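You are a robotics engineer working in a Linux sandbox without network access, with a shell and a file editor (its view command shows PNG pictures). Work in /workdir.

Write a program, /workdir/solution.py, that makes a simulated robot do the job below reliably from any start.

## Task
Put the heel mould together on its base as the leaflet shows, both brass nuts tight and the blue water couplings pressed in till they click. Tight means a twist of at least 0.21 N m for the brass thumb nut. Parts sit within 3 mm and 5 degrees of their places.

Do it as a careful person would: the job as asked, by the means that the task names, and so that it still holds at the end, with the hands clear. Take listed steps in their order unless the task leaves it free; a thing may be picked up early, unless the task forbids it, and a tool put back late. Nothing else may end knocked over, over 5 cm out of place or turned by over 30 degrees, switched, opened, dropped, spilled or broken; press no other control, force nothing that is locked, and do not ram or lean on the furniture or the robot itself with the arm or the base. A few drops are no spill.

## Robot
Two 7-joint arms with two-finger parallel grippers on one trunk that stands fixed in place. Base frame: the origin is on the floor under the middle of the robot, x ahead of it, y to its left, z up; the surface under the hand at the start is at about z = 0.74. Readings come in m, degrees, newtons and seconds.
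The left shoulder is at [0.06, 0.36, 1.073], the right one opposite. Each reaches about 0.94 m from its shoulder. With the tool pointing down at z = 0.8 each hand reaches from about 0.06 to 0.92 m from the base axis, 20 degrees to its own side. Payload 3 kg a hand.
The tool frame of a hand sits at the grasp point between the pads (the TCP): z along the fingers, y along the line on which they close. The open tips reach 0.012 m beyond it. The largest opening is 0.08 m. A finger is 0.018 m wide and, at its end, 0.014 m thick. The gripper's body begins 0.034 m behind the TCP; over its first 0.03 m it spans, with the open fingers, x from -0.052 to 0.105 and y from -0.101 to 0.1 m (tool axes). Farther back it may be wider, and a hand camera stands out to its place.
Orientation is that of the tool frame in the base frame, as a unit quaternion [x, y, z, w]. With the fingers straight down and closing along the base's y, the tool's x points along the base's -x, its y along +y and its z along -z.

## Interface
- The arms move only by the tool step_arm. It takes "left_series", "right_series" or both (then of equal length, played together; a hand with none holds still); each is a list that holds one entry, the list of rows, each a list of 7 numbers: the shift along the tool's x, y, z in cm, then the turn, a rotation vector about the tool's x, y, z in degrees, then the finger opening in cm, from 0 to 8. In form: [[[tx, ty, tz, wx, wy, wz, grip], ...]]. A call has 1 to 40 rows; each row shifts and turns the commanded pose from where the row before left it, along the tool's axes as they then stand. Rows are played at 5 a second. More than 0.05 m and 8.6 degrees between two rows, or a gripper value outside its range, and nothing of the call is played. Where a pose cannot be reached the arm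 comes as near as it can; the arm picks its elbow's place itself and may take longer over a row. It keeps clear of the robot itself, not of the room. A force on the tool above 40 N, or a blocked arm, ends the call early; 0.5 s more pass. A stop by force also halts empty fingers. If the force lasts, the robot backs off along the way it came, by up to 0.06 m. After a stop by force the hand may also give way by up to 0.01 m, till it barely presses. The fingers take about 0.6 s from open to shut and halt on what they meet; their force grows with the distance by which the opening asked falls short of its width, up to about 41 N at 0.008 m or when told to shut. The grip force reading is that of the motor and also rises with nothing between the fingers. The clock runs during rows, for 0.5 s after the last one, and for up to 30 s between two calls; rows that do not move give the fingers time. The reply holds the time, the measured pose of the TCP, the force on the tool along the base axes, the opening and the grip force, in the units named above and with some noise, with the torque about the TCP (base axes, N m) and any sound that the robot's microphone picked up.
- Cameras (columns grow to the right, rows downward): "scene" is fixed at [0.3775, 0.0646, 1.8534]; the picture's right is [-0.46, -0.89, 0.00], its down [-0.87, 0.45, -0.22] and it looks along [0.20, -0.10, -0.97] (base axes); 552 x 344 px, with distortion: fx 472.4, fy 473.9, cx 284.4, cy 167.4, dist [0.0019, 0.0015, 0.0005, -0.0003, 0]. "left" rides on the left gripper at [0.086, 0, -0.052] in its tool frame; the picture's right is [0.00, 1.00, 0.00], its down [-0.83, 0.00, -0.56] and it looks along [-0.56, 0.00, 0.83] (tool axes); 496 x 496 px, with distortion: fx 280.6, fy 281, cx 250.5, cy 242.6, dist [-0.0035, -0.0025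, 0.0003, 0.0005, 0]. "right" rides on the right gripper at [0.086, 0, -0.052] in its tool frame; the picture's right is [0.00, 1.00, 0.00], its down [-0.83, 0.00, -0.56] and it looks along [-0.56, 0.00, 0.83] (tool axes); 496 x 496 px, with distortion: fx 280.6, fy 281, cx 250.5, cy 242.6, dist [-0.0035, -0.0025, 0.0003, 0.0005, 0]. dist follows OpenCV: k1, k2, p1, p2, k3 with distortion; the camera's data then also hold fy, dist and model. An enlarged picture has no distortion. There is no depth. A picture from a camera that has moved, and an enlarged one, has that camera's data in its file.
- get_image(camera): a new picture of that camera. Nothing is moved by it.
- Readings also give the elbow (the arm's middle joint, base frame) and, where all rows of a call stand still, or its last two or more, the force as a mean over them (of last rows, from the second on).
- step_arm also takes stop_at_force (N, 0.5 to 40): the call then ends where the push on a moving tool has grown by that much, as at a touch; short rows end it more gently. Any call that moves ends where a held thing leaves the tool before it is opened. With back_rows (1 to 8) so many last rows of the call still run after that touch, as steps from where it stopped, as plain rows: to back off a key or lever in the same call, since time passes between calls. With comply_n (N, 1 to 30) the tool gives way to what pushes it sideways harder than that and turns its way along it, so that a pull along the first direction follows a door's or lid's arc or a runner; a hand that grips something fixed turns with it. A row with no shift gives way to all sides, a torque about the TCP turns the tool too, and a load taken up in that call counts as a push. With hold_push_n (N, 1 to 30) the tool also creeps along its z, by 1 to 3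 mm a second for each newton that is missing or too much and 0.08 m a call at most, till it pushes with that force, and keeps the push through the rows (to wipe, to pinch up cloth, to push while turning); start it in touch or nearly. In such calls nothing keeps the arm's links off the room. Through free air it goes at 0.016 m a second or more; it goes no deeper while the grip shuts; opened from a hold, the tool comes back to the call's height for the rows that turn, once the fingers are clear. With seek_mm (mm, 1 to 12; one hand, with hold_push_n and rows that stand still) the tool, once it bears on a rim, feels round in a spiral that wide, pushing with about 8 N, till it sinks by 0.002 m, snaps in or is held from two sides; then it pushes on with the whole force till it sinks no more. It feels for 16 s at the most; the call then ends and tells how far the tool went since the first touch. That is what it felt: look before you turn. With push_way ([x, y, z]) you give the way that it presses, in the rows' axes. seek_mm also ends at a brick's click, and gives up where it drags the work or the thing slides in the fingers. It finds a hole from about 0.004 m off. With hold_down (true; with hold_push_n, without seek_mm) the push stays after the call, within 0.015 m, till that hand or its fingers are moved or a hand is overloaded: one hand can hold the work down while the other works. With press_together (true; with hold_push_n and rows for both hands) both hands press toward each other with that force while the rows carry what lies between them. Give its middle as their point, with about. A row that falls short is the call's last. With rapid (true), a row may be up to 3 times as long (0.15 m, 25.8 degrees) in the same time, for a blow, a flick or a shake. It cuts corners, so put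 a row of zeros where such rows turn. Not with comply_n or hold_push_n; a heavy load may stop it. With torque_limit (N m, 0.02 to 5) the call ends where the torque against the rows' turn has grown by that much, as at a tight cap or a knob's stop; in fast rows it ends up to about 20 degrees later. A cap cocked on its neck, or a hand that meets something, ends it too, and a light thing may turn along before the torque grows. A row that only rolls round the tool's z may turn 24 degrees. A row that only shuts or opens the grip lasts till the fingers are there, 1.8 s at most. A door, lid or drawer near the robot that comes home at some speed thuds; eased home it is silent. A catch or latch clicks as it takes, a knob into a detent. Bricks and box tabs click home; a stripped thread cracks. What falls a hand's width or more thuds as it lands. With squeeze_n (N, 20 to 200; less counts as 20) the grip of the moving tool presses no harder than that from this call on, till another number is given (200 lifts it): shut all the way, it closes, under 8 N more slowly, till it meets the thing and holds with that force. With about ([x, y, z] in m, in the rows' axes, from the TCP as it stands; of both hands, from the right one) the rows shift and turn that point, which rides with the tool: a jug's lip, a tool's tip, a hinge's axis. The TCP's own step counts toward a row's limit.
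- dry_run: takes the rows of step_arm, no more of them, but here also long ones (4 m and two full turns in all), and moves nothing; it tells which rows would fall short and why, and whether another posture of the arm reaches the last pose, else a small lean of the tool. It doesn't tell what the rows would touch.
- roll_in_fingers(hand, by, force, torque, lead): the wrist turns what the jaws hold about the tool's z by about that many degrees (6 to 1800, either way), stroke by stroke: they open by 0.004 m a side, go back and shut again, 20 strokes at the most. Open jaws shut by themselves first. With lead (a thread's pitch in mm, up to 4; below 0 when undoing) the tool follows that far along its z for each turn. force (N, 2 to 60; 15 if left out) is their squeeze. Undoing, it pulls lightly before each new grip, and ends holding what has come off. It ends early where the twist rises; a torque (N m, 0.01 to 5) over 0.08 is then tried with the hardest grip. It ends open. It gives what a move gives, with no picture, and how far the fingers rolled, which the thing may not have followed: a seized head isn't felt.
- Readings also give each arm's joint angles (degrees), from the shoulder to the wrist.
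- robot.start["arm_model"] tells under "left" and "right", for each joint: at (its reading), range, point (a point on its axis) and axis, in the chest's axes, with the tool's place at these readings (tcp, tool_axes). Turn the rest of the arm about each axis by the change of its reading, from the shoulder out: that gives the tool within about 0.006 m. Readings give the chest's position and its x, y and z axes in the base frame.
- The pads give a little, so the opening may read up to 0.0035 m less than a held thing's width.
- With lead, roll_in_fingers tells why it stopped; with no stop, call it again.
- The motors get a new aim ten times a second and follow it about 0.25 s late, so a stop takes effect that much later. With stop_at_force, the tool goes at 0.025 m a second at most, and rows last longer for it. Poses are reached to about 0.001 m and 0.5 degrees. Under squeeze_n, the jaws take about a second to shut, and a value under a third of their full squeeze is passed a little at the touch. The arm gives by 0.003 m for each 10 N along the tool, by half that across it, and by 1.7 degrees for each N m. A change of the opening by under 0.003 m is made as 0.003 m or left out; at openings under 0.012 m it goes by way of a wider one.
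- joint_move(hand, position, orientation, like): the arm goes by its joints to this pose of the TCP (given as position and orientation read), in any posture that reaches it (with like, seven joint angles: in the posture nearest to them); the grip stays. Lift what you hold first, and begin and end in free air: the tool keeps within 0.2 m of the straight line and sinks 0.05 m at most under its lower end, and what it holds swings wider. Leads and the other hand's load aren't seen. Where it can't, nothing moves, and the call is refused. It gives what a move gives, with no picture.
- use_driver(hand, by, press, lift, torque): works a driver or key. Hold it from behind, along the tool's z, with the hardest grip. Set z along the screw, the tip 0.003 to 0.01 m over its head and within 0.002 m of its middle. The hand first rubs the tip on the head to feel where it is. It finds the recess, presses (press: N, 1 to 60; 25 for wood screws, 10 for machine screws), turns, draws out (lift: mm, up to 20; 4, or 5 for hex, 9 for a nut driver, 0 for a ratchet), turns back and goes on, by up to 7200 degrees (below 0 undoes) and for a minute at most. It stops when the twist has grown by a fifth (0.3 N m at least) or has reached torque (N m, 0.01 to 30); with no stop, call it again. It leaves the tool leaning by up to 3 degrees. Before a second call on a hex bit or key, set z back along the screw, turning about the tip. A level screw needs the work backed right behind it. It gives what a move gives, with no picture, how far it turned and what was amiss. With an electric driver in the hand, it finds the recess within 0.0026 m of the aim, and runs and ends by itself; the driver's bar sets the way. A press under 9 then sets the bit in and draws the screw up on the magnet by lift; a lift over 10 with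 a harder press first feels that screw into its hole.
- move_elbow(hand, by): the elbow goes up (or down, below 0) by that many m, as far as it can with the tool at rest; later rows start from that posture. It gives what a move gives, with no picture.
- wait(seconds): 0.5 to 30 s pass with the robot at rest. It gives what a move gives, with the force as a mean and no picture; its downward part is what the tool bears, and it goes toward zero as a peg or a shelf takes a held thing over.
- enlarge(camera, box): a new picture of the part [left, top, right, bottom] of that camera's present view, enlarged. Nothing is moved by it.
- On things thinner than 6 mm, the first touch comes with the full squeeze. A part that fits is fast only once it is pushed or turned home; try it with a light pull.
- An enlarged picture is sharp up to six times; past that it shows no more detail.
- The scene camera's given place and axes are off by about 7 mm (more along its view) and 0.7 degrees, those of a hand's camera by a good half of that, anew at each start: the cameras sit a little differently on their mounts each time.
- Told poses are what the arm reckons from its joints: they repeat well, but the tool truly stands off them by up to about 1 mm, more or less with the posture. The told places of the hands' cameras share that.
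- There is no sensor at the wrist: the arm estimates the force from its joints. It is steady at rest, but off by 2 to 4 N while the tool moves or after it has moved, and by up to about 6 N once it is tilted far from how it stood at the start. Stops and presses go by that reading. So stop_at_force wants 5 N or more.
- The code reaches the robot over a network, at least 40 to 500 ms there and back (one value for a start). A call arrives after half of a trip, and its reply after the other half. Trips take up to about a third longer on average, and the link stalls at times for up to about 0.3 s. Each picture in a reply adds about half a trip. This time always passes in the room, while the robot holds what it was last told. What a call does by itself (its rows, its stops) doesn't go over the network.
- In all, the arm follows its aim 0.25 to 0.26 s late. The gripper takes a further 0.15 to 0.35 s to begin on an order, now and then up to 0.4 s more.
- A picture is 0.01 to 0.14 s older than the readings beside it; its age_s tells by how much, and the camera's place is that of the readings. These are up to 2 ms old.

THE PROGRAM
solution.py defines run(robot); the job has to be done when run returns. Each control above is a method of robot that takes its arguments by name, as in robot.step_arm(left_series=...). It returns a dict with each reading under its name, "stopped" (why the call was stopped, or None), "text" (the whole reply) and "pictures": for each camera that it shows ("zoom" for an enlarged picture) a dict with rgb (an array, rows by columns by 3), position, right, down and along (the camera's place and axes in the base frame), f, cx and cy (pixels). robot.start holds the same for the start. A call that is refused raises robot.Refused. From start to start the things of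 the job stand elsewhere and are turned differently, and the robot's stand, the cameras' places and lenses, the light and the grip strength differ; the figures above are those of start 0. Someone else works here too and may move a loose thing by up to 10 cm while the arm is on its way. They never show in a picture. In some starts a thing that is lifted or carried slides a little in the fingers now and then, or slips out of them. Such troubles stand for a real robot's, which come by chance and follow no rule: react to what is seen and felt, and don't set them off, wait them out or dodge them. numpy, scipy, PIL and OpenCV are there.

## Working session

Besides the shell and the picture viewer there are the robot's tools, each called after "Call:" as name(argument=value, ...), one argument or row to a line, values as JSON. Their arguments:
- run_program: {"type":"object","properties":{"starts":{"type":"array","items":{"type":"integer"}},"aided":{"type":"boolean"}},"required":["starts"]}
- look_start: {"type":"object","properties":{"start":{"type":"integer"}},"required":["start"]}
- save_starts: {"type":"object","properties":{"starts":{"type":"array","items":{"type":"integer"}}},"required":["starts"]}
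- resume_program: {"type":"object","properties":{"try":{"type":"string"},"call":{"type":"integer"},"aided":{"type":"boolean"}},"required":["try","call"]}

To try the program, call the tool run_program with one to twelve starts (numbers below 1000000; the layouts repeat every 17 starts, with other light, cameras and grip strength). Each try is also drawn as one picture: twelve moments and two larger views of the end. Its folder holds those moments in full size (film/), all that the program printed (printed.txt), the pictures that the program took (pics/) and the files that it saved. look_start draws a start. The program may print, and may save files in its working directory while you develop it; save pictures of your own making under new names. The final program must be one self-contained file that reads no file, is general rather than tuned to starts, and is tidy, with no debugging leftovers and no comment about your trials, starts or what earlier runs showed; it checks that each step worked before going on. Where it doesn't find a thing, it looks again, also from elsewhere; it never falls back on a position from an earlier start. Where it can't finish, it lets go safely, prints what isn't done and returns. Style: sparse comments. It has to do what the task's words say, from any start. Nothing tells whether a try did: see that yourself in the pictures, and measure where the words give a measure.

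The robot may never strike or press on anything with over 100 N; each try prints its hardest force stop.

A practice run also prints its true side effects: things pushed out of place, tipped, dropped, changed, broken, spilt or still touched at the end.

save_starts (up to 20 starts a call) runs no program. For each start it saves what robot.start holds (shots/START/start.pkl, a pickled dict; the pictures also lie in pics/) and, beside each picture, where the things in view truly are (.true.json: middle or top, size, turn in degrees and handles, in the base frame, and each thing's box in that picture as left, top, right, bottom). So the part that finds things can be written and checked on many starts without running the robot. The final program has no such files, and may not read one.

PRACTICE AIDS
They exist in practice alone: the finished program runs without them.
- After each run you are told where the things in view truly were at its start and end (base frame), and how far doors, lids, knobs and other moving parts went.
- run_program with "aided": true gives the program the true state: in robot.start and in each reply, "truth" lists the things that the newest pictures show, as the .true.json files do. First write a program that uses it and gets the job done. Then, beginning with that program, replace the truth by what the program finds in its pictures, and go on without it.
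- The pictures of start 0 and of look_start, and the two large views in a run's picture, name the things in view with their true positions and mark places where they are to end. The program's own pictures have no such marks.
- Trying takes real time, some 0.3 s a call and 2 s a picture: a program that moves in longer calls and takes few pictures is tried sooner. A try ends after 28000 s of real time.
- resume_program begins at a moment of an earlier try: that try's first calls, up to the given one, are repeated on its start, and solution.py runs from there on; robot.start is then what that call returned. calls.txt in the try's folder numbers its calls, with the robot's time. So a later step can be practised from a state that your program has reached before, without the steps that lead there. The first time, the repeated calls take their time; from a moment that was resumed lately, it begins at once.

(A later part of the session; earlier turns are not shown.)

```bash
cd /workdir && cat src/f_plan.py src/h_job.py
```

```text
PAD = np.array([0, 0, 3.3 * MM])
LEANS = (0, *(k * lean for lean in (8, 15, 20, 25, 30, 35, 40, 43, 46, 50, 55, 60) for k in (1, -1)))
ROOM = 7 * MM
PLATE_LINE = 0.095
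Goal = collections.namedtuple('Goal', 'cost pose settled slot')
Move = collections.namedtuple('Move', 'cost thing arm grasp width goal')
Pull = collections.namedtuple('Pull', 'cost arm opening start end')


def hand_cloud():
    """Points on the shut fingers and on the rest of the hand."""
    clouds = []
    for i, piece in enumerate(hand_pieces(0)):
        pitch, hull = (3 if i in (0, 2) else 5 if i < 8 else 14) * MM, ConvexHull(piece)
        points = []
        for triangle in piece[hull.simplices[hull.equations[:, 2] > -0.5]]:
            n = int(np.linalg.norm(triangle - np.roll(triangle, 1, 0), axis=1).max() / pitch * 1.5) + 1
            points.append(np.array([(a, b, n - a - b) for a in range(n + 1) for b in range(n + 1 - a)]) / n @ triangle)
        points = np.vstack(points)
        clouds.append(np.vstack([piece[hull.vertices], points[np.unique(np.round(points / pitch), axis=0, return_index=True)[1]]]))
    return np.vstack(clouds[:4]), np.vstack(clouds[4:])


FINGERS, PALM = hand_cloud()


def fingers(*openings):
    return np.vstack([FINGERS + np.outer(np.sign(FINGERS[:, 1] + 1e-6 * (np.arange(len(FINGERS)) - len(FINGERS) / 2)), Y) * opening / 2
                      for opening in openings])


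def stacked(poses):
    return np.array([pose.R for pose in poses]), np.array([pose.p for pose in poses])


def floors(points, R, p, relief, margins):
    """For many poses of a cloud: how low each can come from above, for each margin (mm) around the things."""
    _, first, back = np.unique(np.round(np.c_[R[:, :, :2].reshape(-1, 6) * 200, p[:, :2] / (0.5 * MM)]).astype(int), axis=0,
                               return_index=True, return_inverse=True)
    points, found = points.astype(np.float32), []
    for i in np.array_split(first, len(first) // 40 + 1):
        cloud = points @ np.swapaxes(R[i], 1, 2).astype(np.float32) + (p[i] * (1, 1, 0)).astype(np.float32)[:, None]
        cells = relief.cells(cloud)
        found.append(np.transpose([(relief.grown(m)[cells] - cloud[..., 2]).max(1, initial=-1) for m in margins]))
    return TABLE + np.vstack(found)[back.ravel()]


def crowding(points, R, p, relief, cost):
    """Adds to the cost of each pose how close the cloud comes to things; inf where it does not pass."""
    cost = cost.copy()
    for cloud in points[::12], points:
        alive = np.flatnonzero(cost < np.inf)
        if len(alive):
            tight = floors(cloud, R[alive], p[alive], relief, (1, 3, 6)) > p[alive, 2:] - 1.3 * MM
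            cost[alive] += np.where(tight[:, 0], np.inf, tight[:, 1:] @ (1.0, 0.4) * (cloud is points))
    return cost


def headroom(forearm, relief):
    return np.minimum(relief.gap(forearm, 28) - 0.058, relief.gap(forearm, 52) - 0.03).min(1)


def reach_cost(arm, R, p, relief):
    cost, forearm = arm.posture(R, p)
    return np.where(headroom(forearm, relief) < 0, np.inf, cost)


def squared(shape, pose):
    """The pose put into the way of resting that it is close to, if there is one."""
    axis = max(pose.R.T if shape.period else pose.R.T[2:], key=lambda a: abs(a[2]))
    if abs(axis[2]) < 0.99:
        return pose
    return pose.turned(swing(axis * np.sign(axis[2]), Z), pose(shape.middle))


def closing_ways(shape, pose):
    if shape.period:
        return [k * axis for axis in pose.R.T for k in (1, -1) if abs(axis[2]) < 0.2]
    start = heading(pose.R[:, 2]) if abs(pose.R[2, 2]) < 0.99 else 0
    return [level(start + degrees) for degrees in range(0, 360, 15)]


@functools.lru_cache(500)
def pad_places(shape, attitude_):
    """For a part in this attitude, its centre at the origin and the jaws closing along y: the width, and rows of
    a lean, a place of the pads and a cost. A small part with no faces square to the jaws is simply pinched."""
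    R = np.reshape(attitude_, (3, 3))
    skin, normals, extra = (shape.skin - shape.centre) @ R.T, shape.normals @ R[1], 0
    along, rows, full = skin[:, 1], [], None
    faces = [skin[(k * along > (k * along).max() - 0.8 * MM) & (k * normals > 0.98) & (np.abs(skin[:, 0]) < 0.05)] for k in (1, -1)]
    if not min(map(len, faces)):
        faces, extra = [grid(*[(-2 * MM, 0, 2 * MM)] * 3)], 4
    if np.ptp(along) > 0.062 or extra and shape.radius > 0.022:
        return 0, np.zeros((0, 5))
    lo, hi = np.vstack(faces).min(0), np.vstack(faces).max(0)
    offsets = np.arange(-13, 14) * 3 * MM
    pads = grid(offsets[(offsets > lo[0] - 5 * MM) & (offsets < hi[0] + 5 * MM)], [(along.max() + along.min()) / 2],
                np.arange(hi[2] + 5 * MM, max(lo[2] - 4 * MM, hi[2] - 0.04), -1.5 * MM))
    for lean in LEANS:
        borne = np.min([(np.abs((face - pads[:, None]) @ attitude(0, lean)[:, ::2]) < 7.8 * MM).all(2).sum(1) for face in faces], 0)
        full = full or max(1, 0.85 * borne.max())
        cost = extra + 2 * (1 - np.minimum(borne / full, 1)) + abs(lean) / 25 + 0.5 * (lean != 0) + np.abs(pads[:, 0]) / shape.play
        rows.append(np.c_[np.full(len(pads), lean), pads, cost][borne > 0.3 * full])
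    return np.ptp(along), np.vstack(rows)


def holds(shape, pose):
    """Tool poses that hold the part, with their costs, by the width that they close on."""
    found = collections.defaultdict(list)
    for way in closing_ways(shape, pose):
        frame = Pose(turn(Z, heading(way) - 90), pose(shape.centre))
        R = frame.R.T @ pose.R
        width, rows = pad_places(shape, tuple(np.round(R if shape.period else swing(Z, R[:, 2]), 3).ravel() + 0.0))
        if len(rows):
            R = frame.R @ Rotation.from_rotvec(np.outer(np.radians(rows[:, 0]), Y)).as_matrix() @ DOWN
            found[round(width / 0.002) * 0.002].append((R, frame(rows[:, 1:4]) - R @ PAD, rows[:, 4]))
    return {width: [np.concatenate(column) for column in zip(*groups)] for width, groups in found.items()}


def tippings(shape, R, axis):
    """Turns about a level axis after which the part can be let go: the turn, that at which it settles, and a cost."""
    degrees, hull = np.arange(-200, 201), (shape.hull - shape.centre) @ R.T
    height = -(np.outer(np.cos(np.radians(degrees)), hull @ Z) + np.outer(np.sin(np.radians(degrees)), hull @ np.cross(Z, axis))).min(1)
    bends = np.diff(np.sign(np.diff(height)))
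    crests = np.r_[-200, degrees[1:-1][bends < 0], 200]
    for rest in degrees[1:-1][(bends > 0) & (np.abs(degrees[1:-1]) < 135) & (np.abs(degrees[1:-1]) > 5)]:
        toward = (rest - crests) * np.sign(rest)
        for short in (0, 8, 14, 20, 28):
            if short == 0 or short < toward[toward > 0].min() - 9:
                yield rest - np.sign(rest) * short, rest, short / 12 + 4 * (np.abs(toward).min() < 11)


class Planner:
    def __init__(self, bench, arms):
        self.bench, self.arms, self.failed = bench, arms, []

    def grasps(self, thing, without=(), suits=None):
        """Batches of ways to take a thing, the likeliest first: the least cost to come, arm, width, poses and costs."""
        pose, batches = squared(thing.shape, thing.pose), []
        around, including = self.bench.relief(thing, *without), self.bench.relief(*without)
        for width, (R, p, cost) in holds(thing.shape, pose).items():
            keep = suits(np.swapaxes(R, 1, 2) @ pose.R) if suits else np.ones(len(R), bool)
            R, p, cost = R[keep], p[keep], cost[keep]
            for grasp in self.failed:
                cost = cost + 1.5 * (np.linalg.norm(p - grasp.p, axis=1) < 0.02) * ((R * grasp.R).sum((1, 2)) > 2.85)
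            for arm in self.arms if len(R) else ():
                total = cost + reach_cost(arm, R, p, including)
                order = np.argsort(total, kind='stable')[:(total < np.inf).sum()]
                batches += [(total[i[0]], arm, width, R[i], p[i], total[i])
                            for i in np.split(order, 150 * 2 ** np.arange(10)) if len(i)]
        for least, arm, width, R, p, cost in sorted(batches, key=lambda batch: batch[0]):
            cost = crowding(PALM, R, p, including, crowding(fingers(width + ROOM, width), R, p, around, cost))
            yield least, arm, width, R[cost < np.inf], p[cost < np.inf], cost[cost < np.inf]

    def moves(self, thing, goals, without=(), suits=None):
        """For each goal that the thing can be taken to in one grip, the best such move; the best of all comes first."""
        shape, pose, relief, found = thing.shape, squared(thing.shape, thing.pose), self.bench.relief(thing, *without), {}
        shifts, extra = stacked([goal.pose @ pose.inv() for goal in goals]), np.array([goal.cost for goal in goals])
        for least, arm, width, R, p, cost in self.grasps(thing, without, suits):
            if found and least > min(move.cost for move in found.values()) - extra.min():
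                break
            z, y = (shifts[0][:, 2] @ R[:, :, k].T for k in (2, 1))
            to, by = np.nonzero((z < -0.48) & (np.abs(y) < 0.2))
            if len(to):
                there = shifts[0][to] @ R[by], np.einsum('nij,nj->ni', shifts[0][to], p[by]) + shifts[1][to]
                total = cost[by] + extra[to] + reach_cost(arm, *there, relief) + 0.4 * ramp(there[0][:, 0, 0], -1, 1)
                total = crowding(PALM, *there, relief, crowding(fingers(width + 5 * MM, width), *there, relief, total))
                order = np.argsort(total)[:(total < np.inf).sum()]
                for i in order[np.unique(to[order], return_index=True)[1]]:
                    if to[i] not in found or total[i] < found[to[i]].cost:
                        grasp = Pose(R[by[i]], p[by[i]])
                        found[to[i]] = Move(total[i], thing, arm, grasp, np.ptp(pose(shape.skin) @ grasp.R[:, 1]), goals[to[i]])
        return sorted(found.values(), key=lambda move: move.cost)

    def place_of(self, slot):
        return self.bench.all(slot.host)[0].pose @ slot.local

    def into(self, thing, slots, without=()):
        """Moves that take a thing straight to one of the slots."""
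        goals = [Goal(0.25 * short, pose.shifted(short * MM * Z), pose, slot) for slot in slots
                 for pose in thing.shape.copies(self.place_of(slot)) for short in slot.shorts]
        most = np.cos(np.radians(1 if thing.shape is NUT else 61))
        return self.moves(thing, goals, without, lambda held: (-held[:, 2, 2] > most) & (np.abs(held[:, 1, 2]) < 0.1))

    def spots(self, thing, most):
        """Roomy places on the table within easy reach, with their costs."""
        bench = self.bench
        rim = cv2.erode(bench.top, disc(20)) > 0
        room = cv2.distanceTransform((bench.relief(thing).map[::2, ::2] == 0).astype(np.uint8), cv2.DIST_L2, 5) * CELL
        x, y = np.indices(room.shape) * CELL + np.reshape(Relief.LOW, (2, 1, 1))
        merit = np.minimum(room, 0.13) / 0.03 - np.hypot((x - 0.43) / 0.14, y / 0.2) ** 2
        merit = ((merit + 20) * rim * (room > min(thing.shape.radius, 0.03) + 0.02)).astype(np.float32)
        found = []
        while len(found) < most and merit.max() > 0:
            cell = np.unravel_index(merit.argmax(), merit.shape)
            found.append((np.array([x[cell], y[cell]]), (24.4 - merit[cell]) / 2))
            merit[np.hypot(x - x[cell], y - y[cell]) < 0.06] = 0
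        return found

    def aside(self, thing, tip=False):
        """Moves that put a thing on a free part of the table: as it is, or tipped so that it stands more nearly upright."""
        shape, pose, relief = thing.shape, squared(thing.shape, thing.pose), self.bench.relief(thing)
        turns = [(pose.R, pose.R, 0)]
        if tip:
            ways = [way for way in closing_ways(shape, pose) if 0 <= heading(way) + 1 < 180 and abs(way @ pose.R[:, 2]) < 0.05]
            turns = [(turn(way, at) @ pose.R, turn(way, rest) @ pose.R, cost) for way in ways
                     for at, rest, cost in tippings(shape, pose.R, way) if (turn(way, rest) @ pose.R)[2, 2] > pose.R[2, 2] + 0.5]
        goals = []
        for spot, price in self.spots(thing, 12 if shape is PLATE else 3 if tip else 5):
            for (R, settled, cost), yaw in itertools.product(turns, range(0, 360, 15 if len(turns) < 9 else 45)):
                poses = [shape.resting(turn(Z, yaw) @ attitude, spot, TABLE) for attitude in (R, settled)]
                goals.append(Goal(price + cost, *poses, None))
        if not goals:
            return []
        R, p = stacked([goal.pose for goal in goals])
        close = floors(shape.skin[:300], R, p, relief, (12, 30, 50)) > p[:, 2:] + 2 * MM
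        goals = [goal._replace(cost=goal.cost + 1.5 * near.sum()) for goal, near in zip(goals, close)
                 if not near[0] and self.bench.on_table(goal.pose(shape.skin[:60])).all()]
        return self.moves(thing, goals) if goals else []

    def by_way_of_table(self, thing, slots):
        """Moves onto the table from where the thing can be taken to a slot, or else is more nearly upright."""
        moves = self.aside(thing) + (self.aside(thing, True) if thing.pose.R[2, 2] < 0.9 else [])
        start, tried, found = thing.pose, set(), []
        for move in sorted(moves, key=lambda move: move.cost - 2 * move.goal.settled.R[2, 2]):
            settled = move.goal.settled
            key = (*np.round(settled(thing.shape.middle)[:2], 2), *np.round(1.5 * settled.R[:, 2]))
            if key not in tried and len(tried) < 14 and sum(cost < 25 for cost, _ in found) < 4:
                tried.add(key)
                thing.pose = settled
                onward = self.into(thing, slots)
                thing.pose = start
                found.append((move.cost + (onward[0].cost if onward else 50 - 20 * settled.R[2, 2]), move))
        return [move for _, move in sorted(found, key=lambda pair: pair[0])]

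    def can_take(self, thing, without=()):
        return any(len(batch[-1]) for batch in self.grasps(thing, without))

    def pulls(self, plate, without=()):
        """Ways to draw the plate toward the base, with fingers behind its edge or behind one of its rings."""
        base, found = self.bench.base.pose, []
        pose = base.inv() @ PLATE.nearest(plate.pose, base)
        around, including = self.bench.relief(plate, *without), self.bench.relief(*without)
        hooks = [(OPEN, 0.026, 3 * MM, 12 * MM, np.arange(-6, 7) * 0.015), (0, 0.026, 3 * MM, 12 * MM, np.arange(-8, 9) * 0.015),
                 (0, 0.009, 13.5 * MM, 16 * MM, np.array([-PORT_Y, PORT_Y]) * MM)]

        def behind(along):
            return pose((0, along, 0))[0] - PLATE_LINE
        for (opening, catch, low, high, places), yaw, lean in itertools.product(hooks, (0, 180), LEANS):
            R, tips, stops, cost = attitude(yaw, lean), fingers(opening), [], []
            height = low - (tips @ R[2]).min()
            x = PLATE_LINE + catch - (tips @ R[0])[tips @ R[2] + height < high].min()
            for along in places:
                feet = along + np.array([-1, 1]) * (opening / 2 + 7 * MM)
                if abs(along) < opening / 2 - 5 * MM:
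                    stop, gain = 0, behind(0) + abs(behind(feet[0]) - behind(feet[1]))
                else:
                    inner, gain = min(feet, key=abs), min((behind(np.sign(along) * 0.143) + 0.014) / 2, behind(0))
                    stop = behind(inner) - gain * (1 + abs(inner) / 0.143)
                back = max(map(behind, feet)) + 5 * MM
                stops.append([(x + way, pose((0, along, 0))[1], height) for way in (back, (back + stop) / 2, stop)])
                cost.append(abs(lean) / 25 + abs(along) / 0.05 + (opening == 0) + low / 0.005 - gain / 0.005 if gain > 3 * MM else np.inf)
            stops, Rs, sink = base(stops), np.tile(base.R @ R, (len(stops), 1, 1)), -2.5 * MM * (low > 0.01) * Z
            for arm in self.arms:
                total = np.array(cost)
                for i, relief in enumerate((including, around, around)):
                    total = total + reach_cost(arm, Rs, stops[:, i], relief) * (i == 0 or 1e-9)
                    total = crowding(np.vstack([tips, PALM]), Rs, stops[:, i], relief, total)
                found += [Pull(total[i], arm, opening, Pose(Rs[i], stops[i, 0] + sink), Pose(Rs[i], stops[i, 2] + sink))
                          for i in np.flatnonzero(total < np.inf)]
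        return sorted(found, key=lambda pull: pull.cost)


class Job:
    def __init__(self, robot):
        state = dict(robot.start)
        self.arms = [Arm(robot, state, side) for side in ('left', 'right')]
        self.bench = Bench()

    def halves(self, arm):
        return [arm.view(5, 30, 295, 320), arm.view(200, 30, 490, 320)]

    def find_base(self):
        arm, views = self.arms[0], []
        self.arms[1].park()
        for x, y in ((0.5, 0), (0.6, 0.2), (0.55, -0.15), (0.42, 0.1)):
            arm.go(Pose(attitude(0, 8), (x, y, TABLE + 0.4)))
            views += self.halves(arm)
            for pose in slabs(views, DARK, 90, 300, 22, np.arange(-45, 46, 2.5), 3):
                pose = settle(BASE, pose, views[-2:], Relief.BARE, 8, (-2, 0, 2), LOOSE)
                note('base?', pose.p.round(3), *judge(BASE, pose, views[-2:], Relief.BARE, 1))
                if judge(BASE, pose, views[-2:], Relief.BARE, 1).good:
                    return Pose(turn(Z, heading(pose.R[:, 0])), (*pose.p[:2], TABLE))
        raise Trouble('the base is not to be seen')

    def survey(self):
        base, views = self.find_base(), []
        for arm in self.arms:
            k = np.sign(arm.shoulder[1])
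            for x, y, lean in ((-0.2, 0.1, 14), (-0.18, 0.31, 14), (0, 0.31, 12), (0.15, 0.3, 6), (0.14, 0.1, 6), (-0.02, 0.1, 14)):
                arm.go(arm.aiming(base((x, k * y, 0)), 0.35, attitude(0, lean)))
                views += self.halves(arm)
            for yaw, lean in ((60, 5), (-80, 5), (-170, 15)):
                arm.go(arm.aiming(base((0, k * 0.04, 0.03)), 0.25, attitude(k * yaw, lean)))
                views += [arm.look(base((0, k * y, 0.03)), 0.2) for y in (0.09, -0.04)]
            arm.park()
        return base, views
```

```bash
cd /workdir && cat dev.py e5.py e6.py off.py t3.py par.sh
```

```text
import pickle
LOG = []
_init = View.__init__
def _log(self, picture, arm):
    LOG.append((arm.side, picture, {k: v for k, v in arm.state.items() if k.startswith(arm.side)}))
    _init(self, picture, arm)
View.__init__ = _log
SH={s.name:s for s in (BASE,PLATE,CAVITY,PIN,LOCK,SEAT,PILLAR,NUT,SPRUE,COUPLING,RACK,LEAFLET)}
SLOTS=[s for step in STEPS for s in step]
def restore(robot,d,ck=None):
    start=pickle.load(open(f'/workdir/runs/{d}/survey.pkl','rb'))[0]; now=robot.start
    class R: pass
    r=R(); r.start=start; job=Job(r)
    for a in job.arms: a.robot=robot
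    job.arms[0].state.update({k:v for k,v in now.items() if k!='pictures'})
    th,cl,top,m=pickle.load(open(f'/workdir/runs/{d}/world.pkl','rb')); W=job.bench; W.clutter,W.top=cl,top
    if ck: th=pickle.load(open(f'/workdir/runs/{ck}','rb'))
    for n,Rm,p,*s in th:
        t=W.add(SH[n],Pose(Rm,p)); t.slot=SLOTS[s[0]] if s and s[0] is not None else None
    W.base=W.things[0]
    for a in job.arms: a.mount=Pose(*m[a.side]); a.grip=round(float(a.read('gripper_width')),3)
    return job
def checkpoint(job,name):
    pickle.dump([(t.shape.name,t.pose.R,t.pose.p,SLOTS.index(t.slot) if t.slot else None) for t in job.bench.things],open(name,'wb'))
    print('CHECKPOINT',name,'clock',job.arms[0].state['clock'])
def desc(T):
    yaw=heading(T.R[:,1])-90; return f'yaw {wrap(yaw):.0f} lean {np.degrees(np.arcsin(T.R[2,0])):.0f} z {(T.p[2]-TABLE)*1e3:.1f}'
def shot(view,things,name):
    im=cv2.resize((255*(view.rgb/255.)**0.75).astype(np.uint8),None,fx=2,fy=2)
    for sh,T in things:
        for s in sights(sh,T,[view],Relief.BARE):
            P=T(s.points); t=s.tangents@T.R.T*sh.pitch*MM*.3
            for a,b in zip(view.pixel(P-t),view.pixel(P+t)):
                cv2.line(im,tuple((((a+.5)*2-.5)*16).astype(int).tolist()),tuple((((b+.5)*2-.5)*16).astype(int).tolist()),(255,0,0),1,cv2.LINE_AA,4)
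    cv2.imwrite(name+'.png',im[::-1,::-1,::-1])
def delta(a,b):
    d=b.inv()@a; return f'{np.round(d.p/MM,2)} {np.round(np.degrees(rotvec(d.R)),2)}'

def travel(job,arm,target,load=None,but=()):
    relief=job.bench.relief(*but); cloud=np.vstack([PALM,fingers(arm.grip,float(arm.read('gripper_width')))]+([load] if load is not None else []))
    R,p=stacked([arm.pose]+arm.between(arm.pose,target,0.01,4))
    z=max(floors(cloud,R,p,relief,(7,)).max()+0.012,target.p[2],arm.pose.p[2])
    a,b=[Pose(q.R,(*q.p[:2],z)) for q in (arm.pose,target)]
    stops=[a,a,a,b,b,b,target]
    if not arm.can(a,b,target): raise Trouble('reach')
    r=arm.go(*stops)
    if r['stopped']: raise Trouble(r['stopped'])

def force(arm): return arm.read('ft_force').round(1), arm.read('moment').round(2)
N=[0]
def transfer(job,m):
    arm,th=m.arm,m.thing; sh=th.shape; N[0]+=1; W=job.bench
    print('==',m.slot.name if m.slot else 'table',arm.side,desc(m.grasp))
    for a in job.arms:
        if a is not arm and abs(a.pose.p[1])<0.45: a.park()
    arm.grip=OPEN; travel(job,arm,m.grasp.shifted(.06*Z))
    v=arm.look(th.middle,2*sh.radius+.03); old=squared(sh,th.pose); rel=W.solids(th)
    new=settle(sh,old,[v],rel,4); vd=judge(sh,new,[v],rel); new=sh.nearest(squared(sh,new),old); shot(v,[(sh,new)],f'{N[0]}a')
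    print('look',np.round(vd,2),delta(new,old))
    if not vd.good: raise Trouble('moved')
    grasp=new@old.inv()@m.grasp; held=grasp.inv()@new
    arm.grip=m.width+ROOM; arm.stay(1); arm.go(grasp.shifted(.03*Z)); r=arm.go(grasp,step=.005,stop_at_force=10)
    print('down',r['stopped'],delta(arm.pose,grasp),*force(arm)); held=arm.pose.inv()@new
    arm.grip=0; r=arm.stay(4); print('shut',arm.read('gripper_width'),round(m.width,4),arm.read('gripper_force'),*force(arm))
    r=arm.go(grasp.shifted(.03*Z),step=.005); arm.stay(3); print('lift',r['stopped'],arm.read('gripper_width'),*force(arm))
    goal=m.goal; hover=(m.slot.entry if m.slot else 0)+.012
    side=W.base.pose.R@m.slot.aside if m.slot else np.zeros(3)
    travel(job,arm,(goal@held.inv()).shifted(hover*Z+side),held(sh.skin[:400]),(th,))
    at=arm.pose@held; v=arm.look(at(sh.middle),2*sh.radius+.02)
    fit=refine(sh,at,[v],Relief.BARE,(1.5,.3,1,.5,3,.5),axes=arm.pose.R); vd=judge(sh,fit,[v],Relief.BARE); shot(v,[(sh,fit)],f'{N[0]}b')
    h2=arm.pose.inv()@fit; print('hand',np.round(vd,2),((h2(sh.middle)-held(sh.middle))/MM).round(2),np.degrees(rotvec(h2.R@held.R.T)).round(2)); held=h2
    if m.slot:
        host=W.all(m.slot.host)[0]; v=arm.view(5,5,490,490)
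        for piece in sh.pieces: v.cover(v.camera.local(fit(piece)))
        hp=refine(host.shape,host.pose,[v],W.solids(th,host),(1,1,.3,.05,.05,.1),(1.5,1,.6)); shot(v,[(host.shape,hp)],f'{N[0]}c')
        corr=hp(m.slot.local.p)-host.pose(m.slot.local.p); print('host',np.round(judge(host.shape,hp,[v],W.solids(th,host)),2),(corr/MM).round(2))
        goal=goal.shifted(corr)
    end=goal@held.inv()
    arm.go(end.shifted(hover*Z+side))
    if side.any():
        r=arm.go(end.shifted(.016*Z+side),end.shifted(.016*Z),step=.003,stop_at_force=10); print('aside',r['stopped'],*force(arm))
    r=arm.go(end.shifted(-1.5*MM*Z),step=.002,stop_at_force=10); print('insert',r['stopped'],((arm.pose.p-end.p)/MM).round(2),*force(arm),r['text'][r['text'].find('ound'):][:80] if 'ound' in r['text'] else '')
    return end,held
def release(job,m):
    arm,th=m.arm,m.thing; sh=th.shape
    arm.grip=m.width+5*MM; arm.stay(2); print('open',arm.read('gripper_width'),*force(arm))
    arm.go(arm.pose.shifted(.02*Z),step=.005); arm.grip=OPEN; arm.go(arm.pose.shifted(.03*Z))
    v=arm.look(m.goal(sh.middle),2*sh.radius+.03); rel=job.bench.solids(th)
    fit=refine(sh,m.goal,[v],rel,(.5,.5,3,1,1,1)); shot(v,[(sh,fit)],f'{N[0]}d'); print('after',np.round(judge(sh,fit,[v],rel),2),delta(fit,m.goal))
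    th.pose,th.slot=m.goal,m.slot

def run(robot):
    job=restore(robot,'012_start34'); P=Planner(job.bench,job.arms)
    for step in STEPS[:2]:
        todo=list(step)
        while todo:
            m=min([m for t in job.bench.all(step[0].shape) if t.slot is None for m in P.into(t,todo)[:1]],key=lambda m:m.cost)
            transfer(job,m); release(job,m); todo.remove(m.slot); checkpoint(job,f'ck{N[0]}.pkl')
def run(robot):
    job=restore(robot,'012_start34'); arm=job.arms[0]
    aim=Pose(attitude(0),(.5,.2,.95)); arm.go(aim); print('a',delta(arm.pose,aim)); arm.stay(3); print('stay',delta(arm.pose,aim)); arm.call('wait',seconds=2); print('wait',delta(arm.pose,aim))
    aim=arm.pose; rng=np.random.default_rng(1)
    for i in range(10):
        d=rng.normal(size=3)*.02*(1 if i<6 else .03); w=rng.normal(size=3)*(2.5 if i<6 else 0)
        d=np.clip(d,-.028,.028)
        arm.play([[*(d*100),*w,8.]]); aim=aim@Pose(Rotation.from_rotvec(np.radians(w)).as_matrix(),d); s=delta(arm.pose,aim)
        if i%2: arm.call('wait',seconds=1.5); s+=' wait '+delta(arm.pose,aim)
        print(i,(d/MM).round(1),s)
    print(arm.state['text'])
"offline harness"
import pickle,glob,sys,time,json,re,os
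for f in sorted(glob.glob('/workdir/src/[a-y]_*.py')): exec(compile(open(f).read(),f,'exec'))
from mont import mont
np.set_printoptions(suppress=True,linewidth=170)
def load(f):
    start,out,*rest=pickle.load(open(f,"rb")); globals()["BASE0"]=Pose(*rest); st=dict(start); arms={s:Arm(None,st,s) for s in ('left','right')}; views=[]
    for side,pic,state in out:
        st.update({k:v for k,v in state.items() if k!='pictures'}); views.append(View(pic,arms[side]))
    return arms,views
def draw(v,things,relief=None,k=2):
    im=cv2.resize((255*(v.rgb/255.)**0.75).astype(np.uint8),None,fx=k,fy=k)
    for sh,T in things:
        for s in sights(sh,T,[v],relief or Relief()):
            P=T(s.points); t=s.tangents@T.R.T*sh.pitch*MM*.3
            for a,b in zip(v.pixel(P-t),v.pixel(P+t)):
                cv2.line(im,tuple((((a+.5)*k-.5)*16).astype(int).tolist()),tuple((((b+.5)*k-.5)*16).astype(int).tolist()),(255,0,0),1,cv2.LINE_AA,4)
    return im[::-1,::-1].copy()
PAL=np.array([(40,70,110),(200,200,200),(70,40,70),(255,220,0),(255,80,30),(0,60,255),(150,110,70)])
def paint(v):
    s=v.stuff/255.; s=s*np.array([1,1,1.05,1,1,1,.9])[:,None,None]
    im=(PAL[s.argmax(0)]*s.max(0).clip(0,1)[...,None]).astype(np.uint8); im[v.hand<9]=(0,120,0); return im[::-1,::-1].copy()
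SH={s.name:s for s in (BASE,PLATE,CAVITY,PIN,LOCK,SEAT,PILLAR,NUT,SPRUE,COUPLING,RACK,LEAFLET)}
def world(d):
    arms,views=load(d+'/survey.pkl'); th,cl,top,m=pickle.load(open(d+'/world.pkl','rb')); W=Bench(); W.clutter,W.top=cl,top
    for n,R,p in th: W.add(SH[n],Pose(R,p))
    W.base=W.things[0]
    for s,a in arms.items(): a.mount=Pose(*m[s])
    return arms,views,W
def crops(views,P,things,n=3,half=45,relief=None):
    out=[]
    for v in best_views(views,np.array(P),n):
        im=draw(v,things,relief,4); u=(495-v.pixel(np.array(P)))*4
        out.append(cv2.getRectSubPix(im,(half*8,half*8),(float(u[0]),float(u[1]))))
    return out
exec(open('off.py').read())
arms,views=load(sys.argv[1]+'/survey.pkl')
t=time.time(); W=Bench(); W.map_table(views)
B=[BASE0]
base=calibrate(views,B[0]); W.base=W.add(BASE,base)
W.add(LEAFLET,settle(LEAFLET,base.shifted(X*.193),views,W.solids(),30,(-3,0,3)))
W.find_large(RACK,views,np.arange(0,180,5)); W.find_large(PLATE,views,np.arange(-20,21,2.5)); print(time.time()-t)
W.find_parts(views); print(time.time()-t,[s.name for s in W.missing()])
W.map_clutter(views); print(time.time()-t)
m=W.relief().map; im=cv2.applyColorMap(np.clip(m*2200,0,255).astype(np.uint8),cv2.COLORMAP_TURBO)[...,::-1].copy(); im[cv2.resize(W.top,m.shape[::-1])==0]//=2
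mont([im[::-1,::-1].copy()],'v/a.png',1,0.7)
pickle.dump(([(t.shape.name,t.pose.R,t.pose.p) for t in W.things],W.clutter,W.top,{s:(a.mount.R,a.mount.p) for s,a in arms.items()}),open(sys.argv[1]+'/world.pkl','wb'))
#!/bin/bash
# par.sh script prefix starts... : runs two at a time, output in v/oN.txt
sc=$1; pre=$2; shift 2
printf "%s\n" "$@" | OMP_NUM_THREADS=1 xargs -P2 -I{} sh -c "python3 $sc runs/${pre}_start{} > v/o{}.txt 2>&1"
```

View /workdir/start0/pics/000_scene.png

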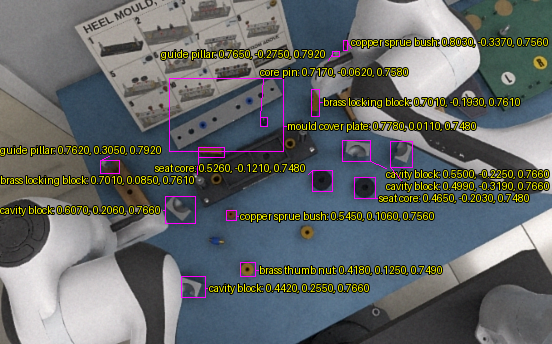

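```bash
cd /workdir && cat t5.py t8.py t6.py; ls runs runs/014_start34 runs/014_start34/*; cat runs/014_start34/printed.txt | head -70
```

```text
exec(open('off.py').read())
arms,v,W=world(sys.argv[1]); P=Planner(W,list(arms.values())); print(len(FINGERS),len(PALM))
def desc(T):
    z=T.R[:,2]; yaw=heading(T.R[:,1])-90; return f'yaw {wrap(yaw):.0f} lean {np.degrees(np.arcsin(T.R[2,0])):.0f} z {(T.p[2]-TABLE)*1e3:.0f}'
W.all(PLATE)[0].pose=Pose(np.eye(3),W.base.pose.p+(-.33,0,0))
for step in STEPS:
    todo=list(step)
    while todo:
        t0=time.time(); loose=[t for t in W.all(step[0].shape) if t.slot is None]
        M=[m for t in loose for m in P.into(t,todo)[:1]]
        if not M:
            if not loose: break
            th=loose[0]; slot=todo[0]; print('NO DIRECT',slot.name,th.middle.round(3),sum(len(b[3]) for b in P.grasps(th)),round(time.time()-t0,1))
        else:
            m=min(M,key=lambda m:m.cost); th=m.thing; slot=m.slot
            print(slot.name,th.middle.round(3)[:2],m.arm.side,round(m.cost,1),desc(m.grasp),'>',desc(m.goal@squared(th.shape,th.pose).inv()@m.grasp),round(time.time()-t0,1))
        th.pose,th.slot=P.place_of(slot),slot; todo.remove(slot)
exec(open('off.py').read())
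arms,v,W=world(sys.argv[1]); P=Planner(W,list(arms.values()))
def desc(T):
    z=T.R[:,2]; yaw=heading(T.R[:,1])-90; return f'yaw {wrap(yaw):.0f} lean {np.degrees(np.arcsin(T.R[2,0])):.0f} z {(T.p[2]-TABLE)*1e3:.0f}'
pl=W.all(PLATE)[0]; B=W.base.pose
loose=[t for t in W.things if t.shape in MAIN_STUFF]
gap=[t for t in loose if 0.04<B.local(t.middle)[0]<0.2 and abs(B.local(t.middle)[1]-B.local(pl.middle)[1])<0.16]
print('base',B.p.round(3),'plate',B.local(pl.middle).round(3),'gap',[(t.shape.name,P.can_take(t)) for t in gap])
for t in gap: W.things.remove(t)
for i in range(5):
    t0=time.time(); M=P.aside(pl)
    if M:
        m=M[0]; print('aside',m.arm.side,round(m.cost,1),desc(m.grasp),(pl.pose.local(m.grasp(PAD))/MM).round(),m.goal.pose.p.round(3),round(heading(m.goal.pose.R[:,0])),round(time.time()-t0,1)); break
    U=P.pulls(pl)
    if not U: print('no pull',P.can_take(pl),P.can_take(pl,loose),len(P.pulls(pl,loose))); break
    u=U[0]; al=pl.pose.local(u.start.p)[1]; print('pull',u.arm.side,round(u.cost,1),u.opening,desc(u.start),round(al,3),round(np.linalg.norm(u.start.p-u.end.p),3),round(time.time()-t0,1))
    q=B.inv()@PLATE.nearest(pl.pose,B); al=B.local(u.start.p)[1]-q.p[1]
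    if abs(al)<u.opening/2-.005: q=Pose(np.eye(3),(0.095,q.p[1],0))
    else:
        d=np.linalg.norm(u.start.p-u.end.p)-.005; lever=.143+abs(al)-u.opening/2-.007
        q=q.turned(turn(Z,np.sign(al)*np.degrees(d/lever)),q((0,-np.sign(al)*.143,0)))
    pl.pose=B@q; print('   now',q.p.round(3),round(heading(q.R[:,0]),1))
exec(open('off.py').read())
ims=[]
for d in sys.argv[1:]:
    arms,v,W=world('runs/'+d)
    m=W.relief().map; im=cv2.applyColorMap(np.clip(m*2200,0,255).astype(np.uint8),cv2.COLORMAP_TURBO)[...,::-1].copy(); im[cv2.resize(W.top,m.shape[::-1])==0]//=2
    im[(W.clutter>0)&(W.solids().map==0)]//=np.array([1,2,1],np.uint8)
    r,c=W.relief().cells(W.base.pose.p)
    ims.append(im[r-120:r+280,c-370:c+370][::-1,::-1].copy())
    for t in W.all(COUPLING): print(d,(W.base.pose.local(t.middle)/MM).round(),t.pose.R[:,2].round(2))
mont(ims,'v/a.png',2,1.0)
runs/014_start34/1a.png
runs/014_start34/1b.png
runs/014_start34/1c.png
runs/014_start34/1d.png
runs/014_start34/2a.png
runs/014_start34/2b.png
runs/014_start34/2c.png
runs/014_start34/2d.png
runs/014_start34/3a.png
runs/014_start34/3b.png
runs/014_start34/3c.png
runs/014_start34/3d.png
runs/014_start34/4a.png
runs/014_start34/4b.png
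runs/014_start34/4c.png
runs/014_start34/4d.png
runs/014_start34/calls.txt
runs/014_start34/ck1.pkl
runs/014_start34/ck2.pkl
runs/014_start34/ck3.pkl
runs/014_start34/ck4.pkl
runs/014_start34/film.png
runs/014_start34/printed.txt
runs/014_start34/solution.py

runs:
002_start1
003_start0
004_start0
005_start0
005_start1
005_start2
005_start3
005_start4
005_start5
005_start6
005_start7
005_start8
006_start10
006_start11
006_start12
006_start13
006_start14
006_start15
006_start16
006_start9
008_start0
009_start0
010_start0
011_start36
012_start34
012_start40
012_start42
012_start46
012_start47
012_start49
013_start18
013_start19
013_start20
013_start21
013_start22
013_start24
013_start26
013_start27
013_start28
013_start31
013_start33
014_start34
015_start34

runs/014_start34:
1a.png
1b.png
1c.png
1d.png
2a.png
2b.png
2c.png
2d.png
3a.png
3b.png
3c.png
3d.png
4a.png
4b.png
4c.png
4d.png
calls.txt
ck1.pkl
ck2.pkl
ck3.pkl
ck4.pkl
film
film.png
pics
printed.txt
solution.py

runs/014_start34/film:
00_0s.png
01_13s.png
02_32s.png
03_44s.png
04_62s.png
05_83s.png
06_96s.png
07_115s.png
08_130s.png
09_148s.png
10_179s.png
11_189s.png

runs/014_start34/pics:
074_zoom.json
074_zoom.png
085_zoom.json
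085_zoom.png
086_zoom.json
086_zoom.png
093_zoom.json
093_zoom.png
099_zoom.json
099_zoom.png
110_zoom.json
110_zoom.png
111_zoom.json
111_zoom.png
118_zoom.json
118_zoom.png
122_zoom.json
122_zoom.png
132_zoom.json
132_zoom.png
133_zoom.json
133_zoom.png
140_zoom.json
140_zoom.png
145_zoom.json
145_zoom.png
156_zoom.json
156_zoom.png
157_zoom.json
157_zoom.png
164_zoom.json
164_zoom.png
== core pin at -32 mm right yaw -30 lean 0 z 29.2
look [0.89 0.94 9.33] [-0.03 -0.44 -0.04] [0. 0. 0.]
down None [-0.32  0.01  1.27] [-0.06 -0.22 -0.09] [0.3 0.2 1.9] [ 0.02  0.04 -0.08]
shut 0.0146 0.0158 41.2 [0.2 0.5 1.8] [-0.06 -0.03  0.16]
lift None 0.0146 [ 0.7 -0.4 -0.2] [0.21 0.12 0.12]
hand [0.86 0.92 6.33] [ 0.01 -0.41  0.2 ] [ 0.01 -1.24 -0.  ]
host [ 0.83  0.93 21.69] [-0.3  -0.14 -0.23]
insert None [ 0.21 -0.05 -0.29] [-0.9 -1.4  5.2] [-0.03  0.05  0.16] 
open 0.0206 [-0.5 -1.1  5.5] [-0.06  0.1   0.15]
after [0.93 0.93 8.56] [-0.07 -0.01 -0.02] [ 0.06 -0.21 -0.  ]
CHECKPOINT ck1.pkl clock 91.2
== core pin at +32 mm left yaw -60 lean 0 z 29.4
look [ 0.92  0.97 10.02] [-0.25  0.07  0.01] [0. 0. 0.]
down None [-0.09  0.13 -0.14] [ 0.1  -0.06  0.  ] [ 0.8 -0.7  1.3] [ 0.17 -0.01  0.03]
shut 0.0144 0.0158 41.2 [ 0.7 -0.7  1.3] [ 0.19 -0.01  0.03]
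lift None 0.0144 [-1.5 -2.1  0.3] [ 0.21 -0.12 -0.17]
hand [0.91 0.98 7.17] [-0.34  0.02  0.01] [-0.12 -0.52 -0.  ]
host [ 0.82  0.97 22.32] [-0.27  0.21  0.06]
insert None [ 0.05  0.01 -0.2 ] [ 0.1 -1.8  1.6] [ 0.35 -0.05 -0.07] 
open 0.0204 [ 0.4 -1.8  0.9] [ 0.29  0.05 -0.07]
after [0.91 0.98 8.72] [-0.08  0.13 -0.5 ] [-0.14 -0.1  -0.  ]
CHECKPOINT ck2.pkl clock 123.2
== cavity block at -18 mm left yaw -66 lean 0 z 48.8
look [ 0.93  0.99 14.74] [-0.16 -0.5   0.16] [0.  0.  0.1]
down None [-0.57  0.17 -0.14] [-0.1   0.06 -0.11] [-2.1 -1.8  1.3] [ 0.21 -0.44  0.  ]
shut 0.0538 0.054 40.9 [-1.5 -1.7  1.3] [ 0.16 -0.39  0.08]
lift None 0.0538 [-0.4 -1.3 -2.3] [ 0.19 -0.08 -0.33]
hand [ 0.93  0.99 14.06] [-0.53 -0.06 -0.6 ] [-0.15  0.28  0.11]
host [ 0.8   0.98 18.69] [-0.76  0.38  0.29]
insert None [ 0.48 -0.46  0.72] [-2.3 -1.7  6.6] [ 0.57 -0.06 -0.17] 
open 0.0588 [-0.3 -2.8  1.8] [ 0.45 -0.09 -0.14]
after [ 0.91  0.99 12.87] [-0.34 -0.07  0.6 ] [ 0.02 -0.15 -0.06]
CHECKPOINT ck3.pkl clock 152.7
== cavity block at +18 mm right yaw 144 lean 0 z 48.2
look [ 0.8   0.99 12.28] [-0.6   0.28  0.2 ] [-0.   -0.   -0.39]
down None [-0.5  -0.4   0.31] [0.22 0.29 0.04] [-0.3 -0.7  1.9] [0.04 0.2  0.14]
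shut 0.0538 0.054 40.8 [-0.9 -1.2  3.1] [0.11 0.33 0.23]
lift None 0.0538 [-0.6 -0.9 -0.9] [ 0.24 -0.04  0.12]
hand [ 0.72  0.99 10.33] [ 0.47 -0.78 -0.06] [ 0.01 -0.19 -0.12]
host [ 0.7   0.97 12.87] [ 0.8  -0.93 -0.24]
insert None [-0.31 -0.29  0.35] [-2.5 -2.1  7.5] [-0.04  0.14  0.2 ] 
open 0.0588 [ 0.5 -0.2  1.4] [0.02 0.08 0.14]
after [ 0.89  0.99 10.93] [ 0.05 -0.39  0.27] [ 0.4  -0.71  0.09]
CHECKPOINT ck4.pkl clock 189.3
```

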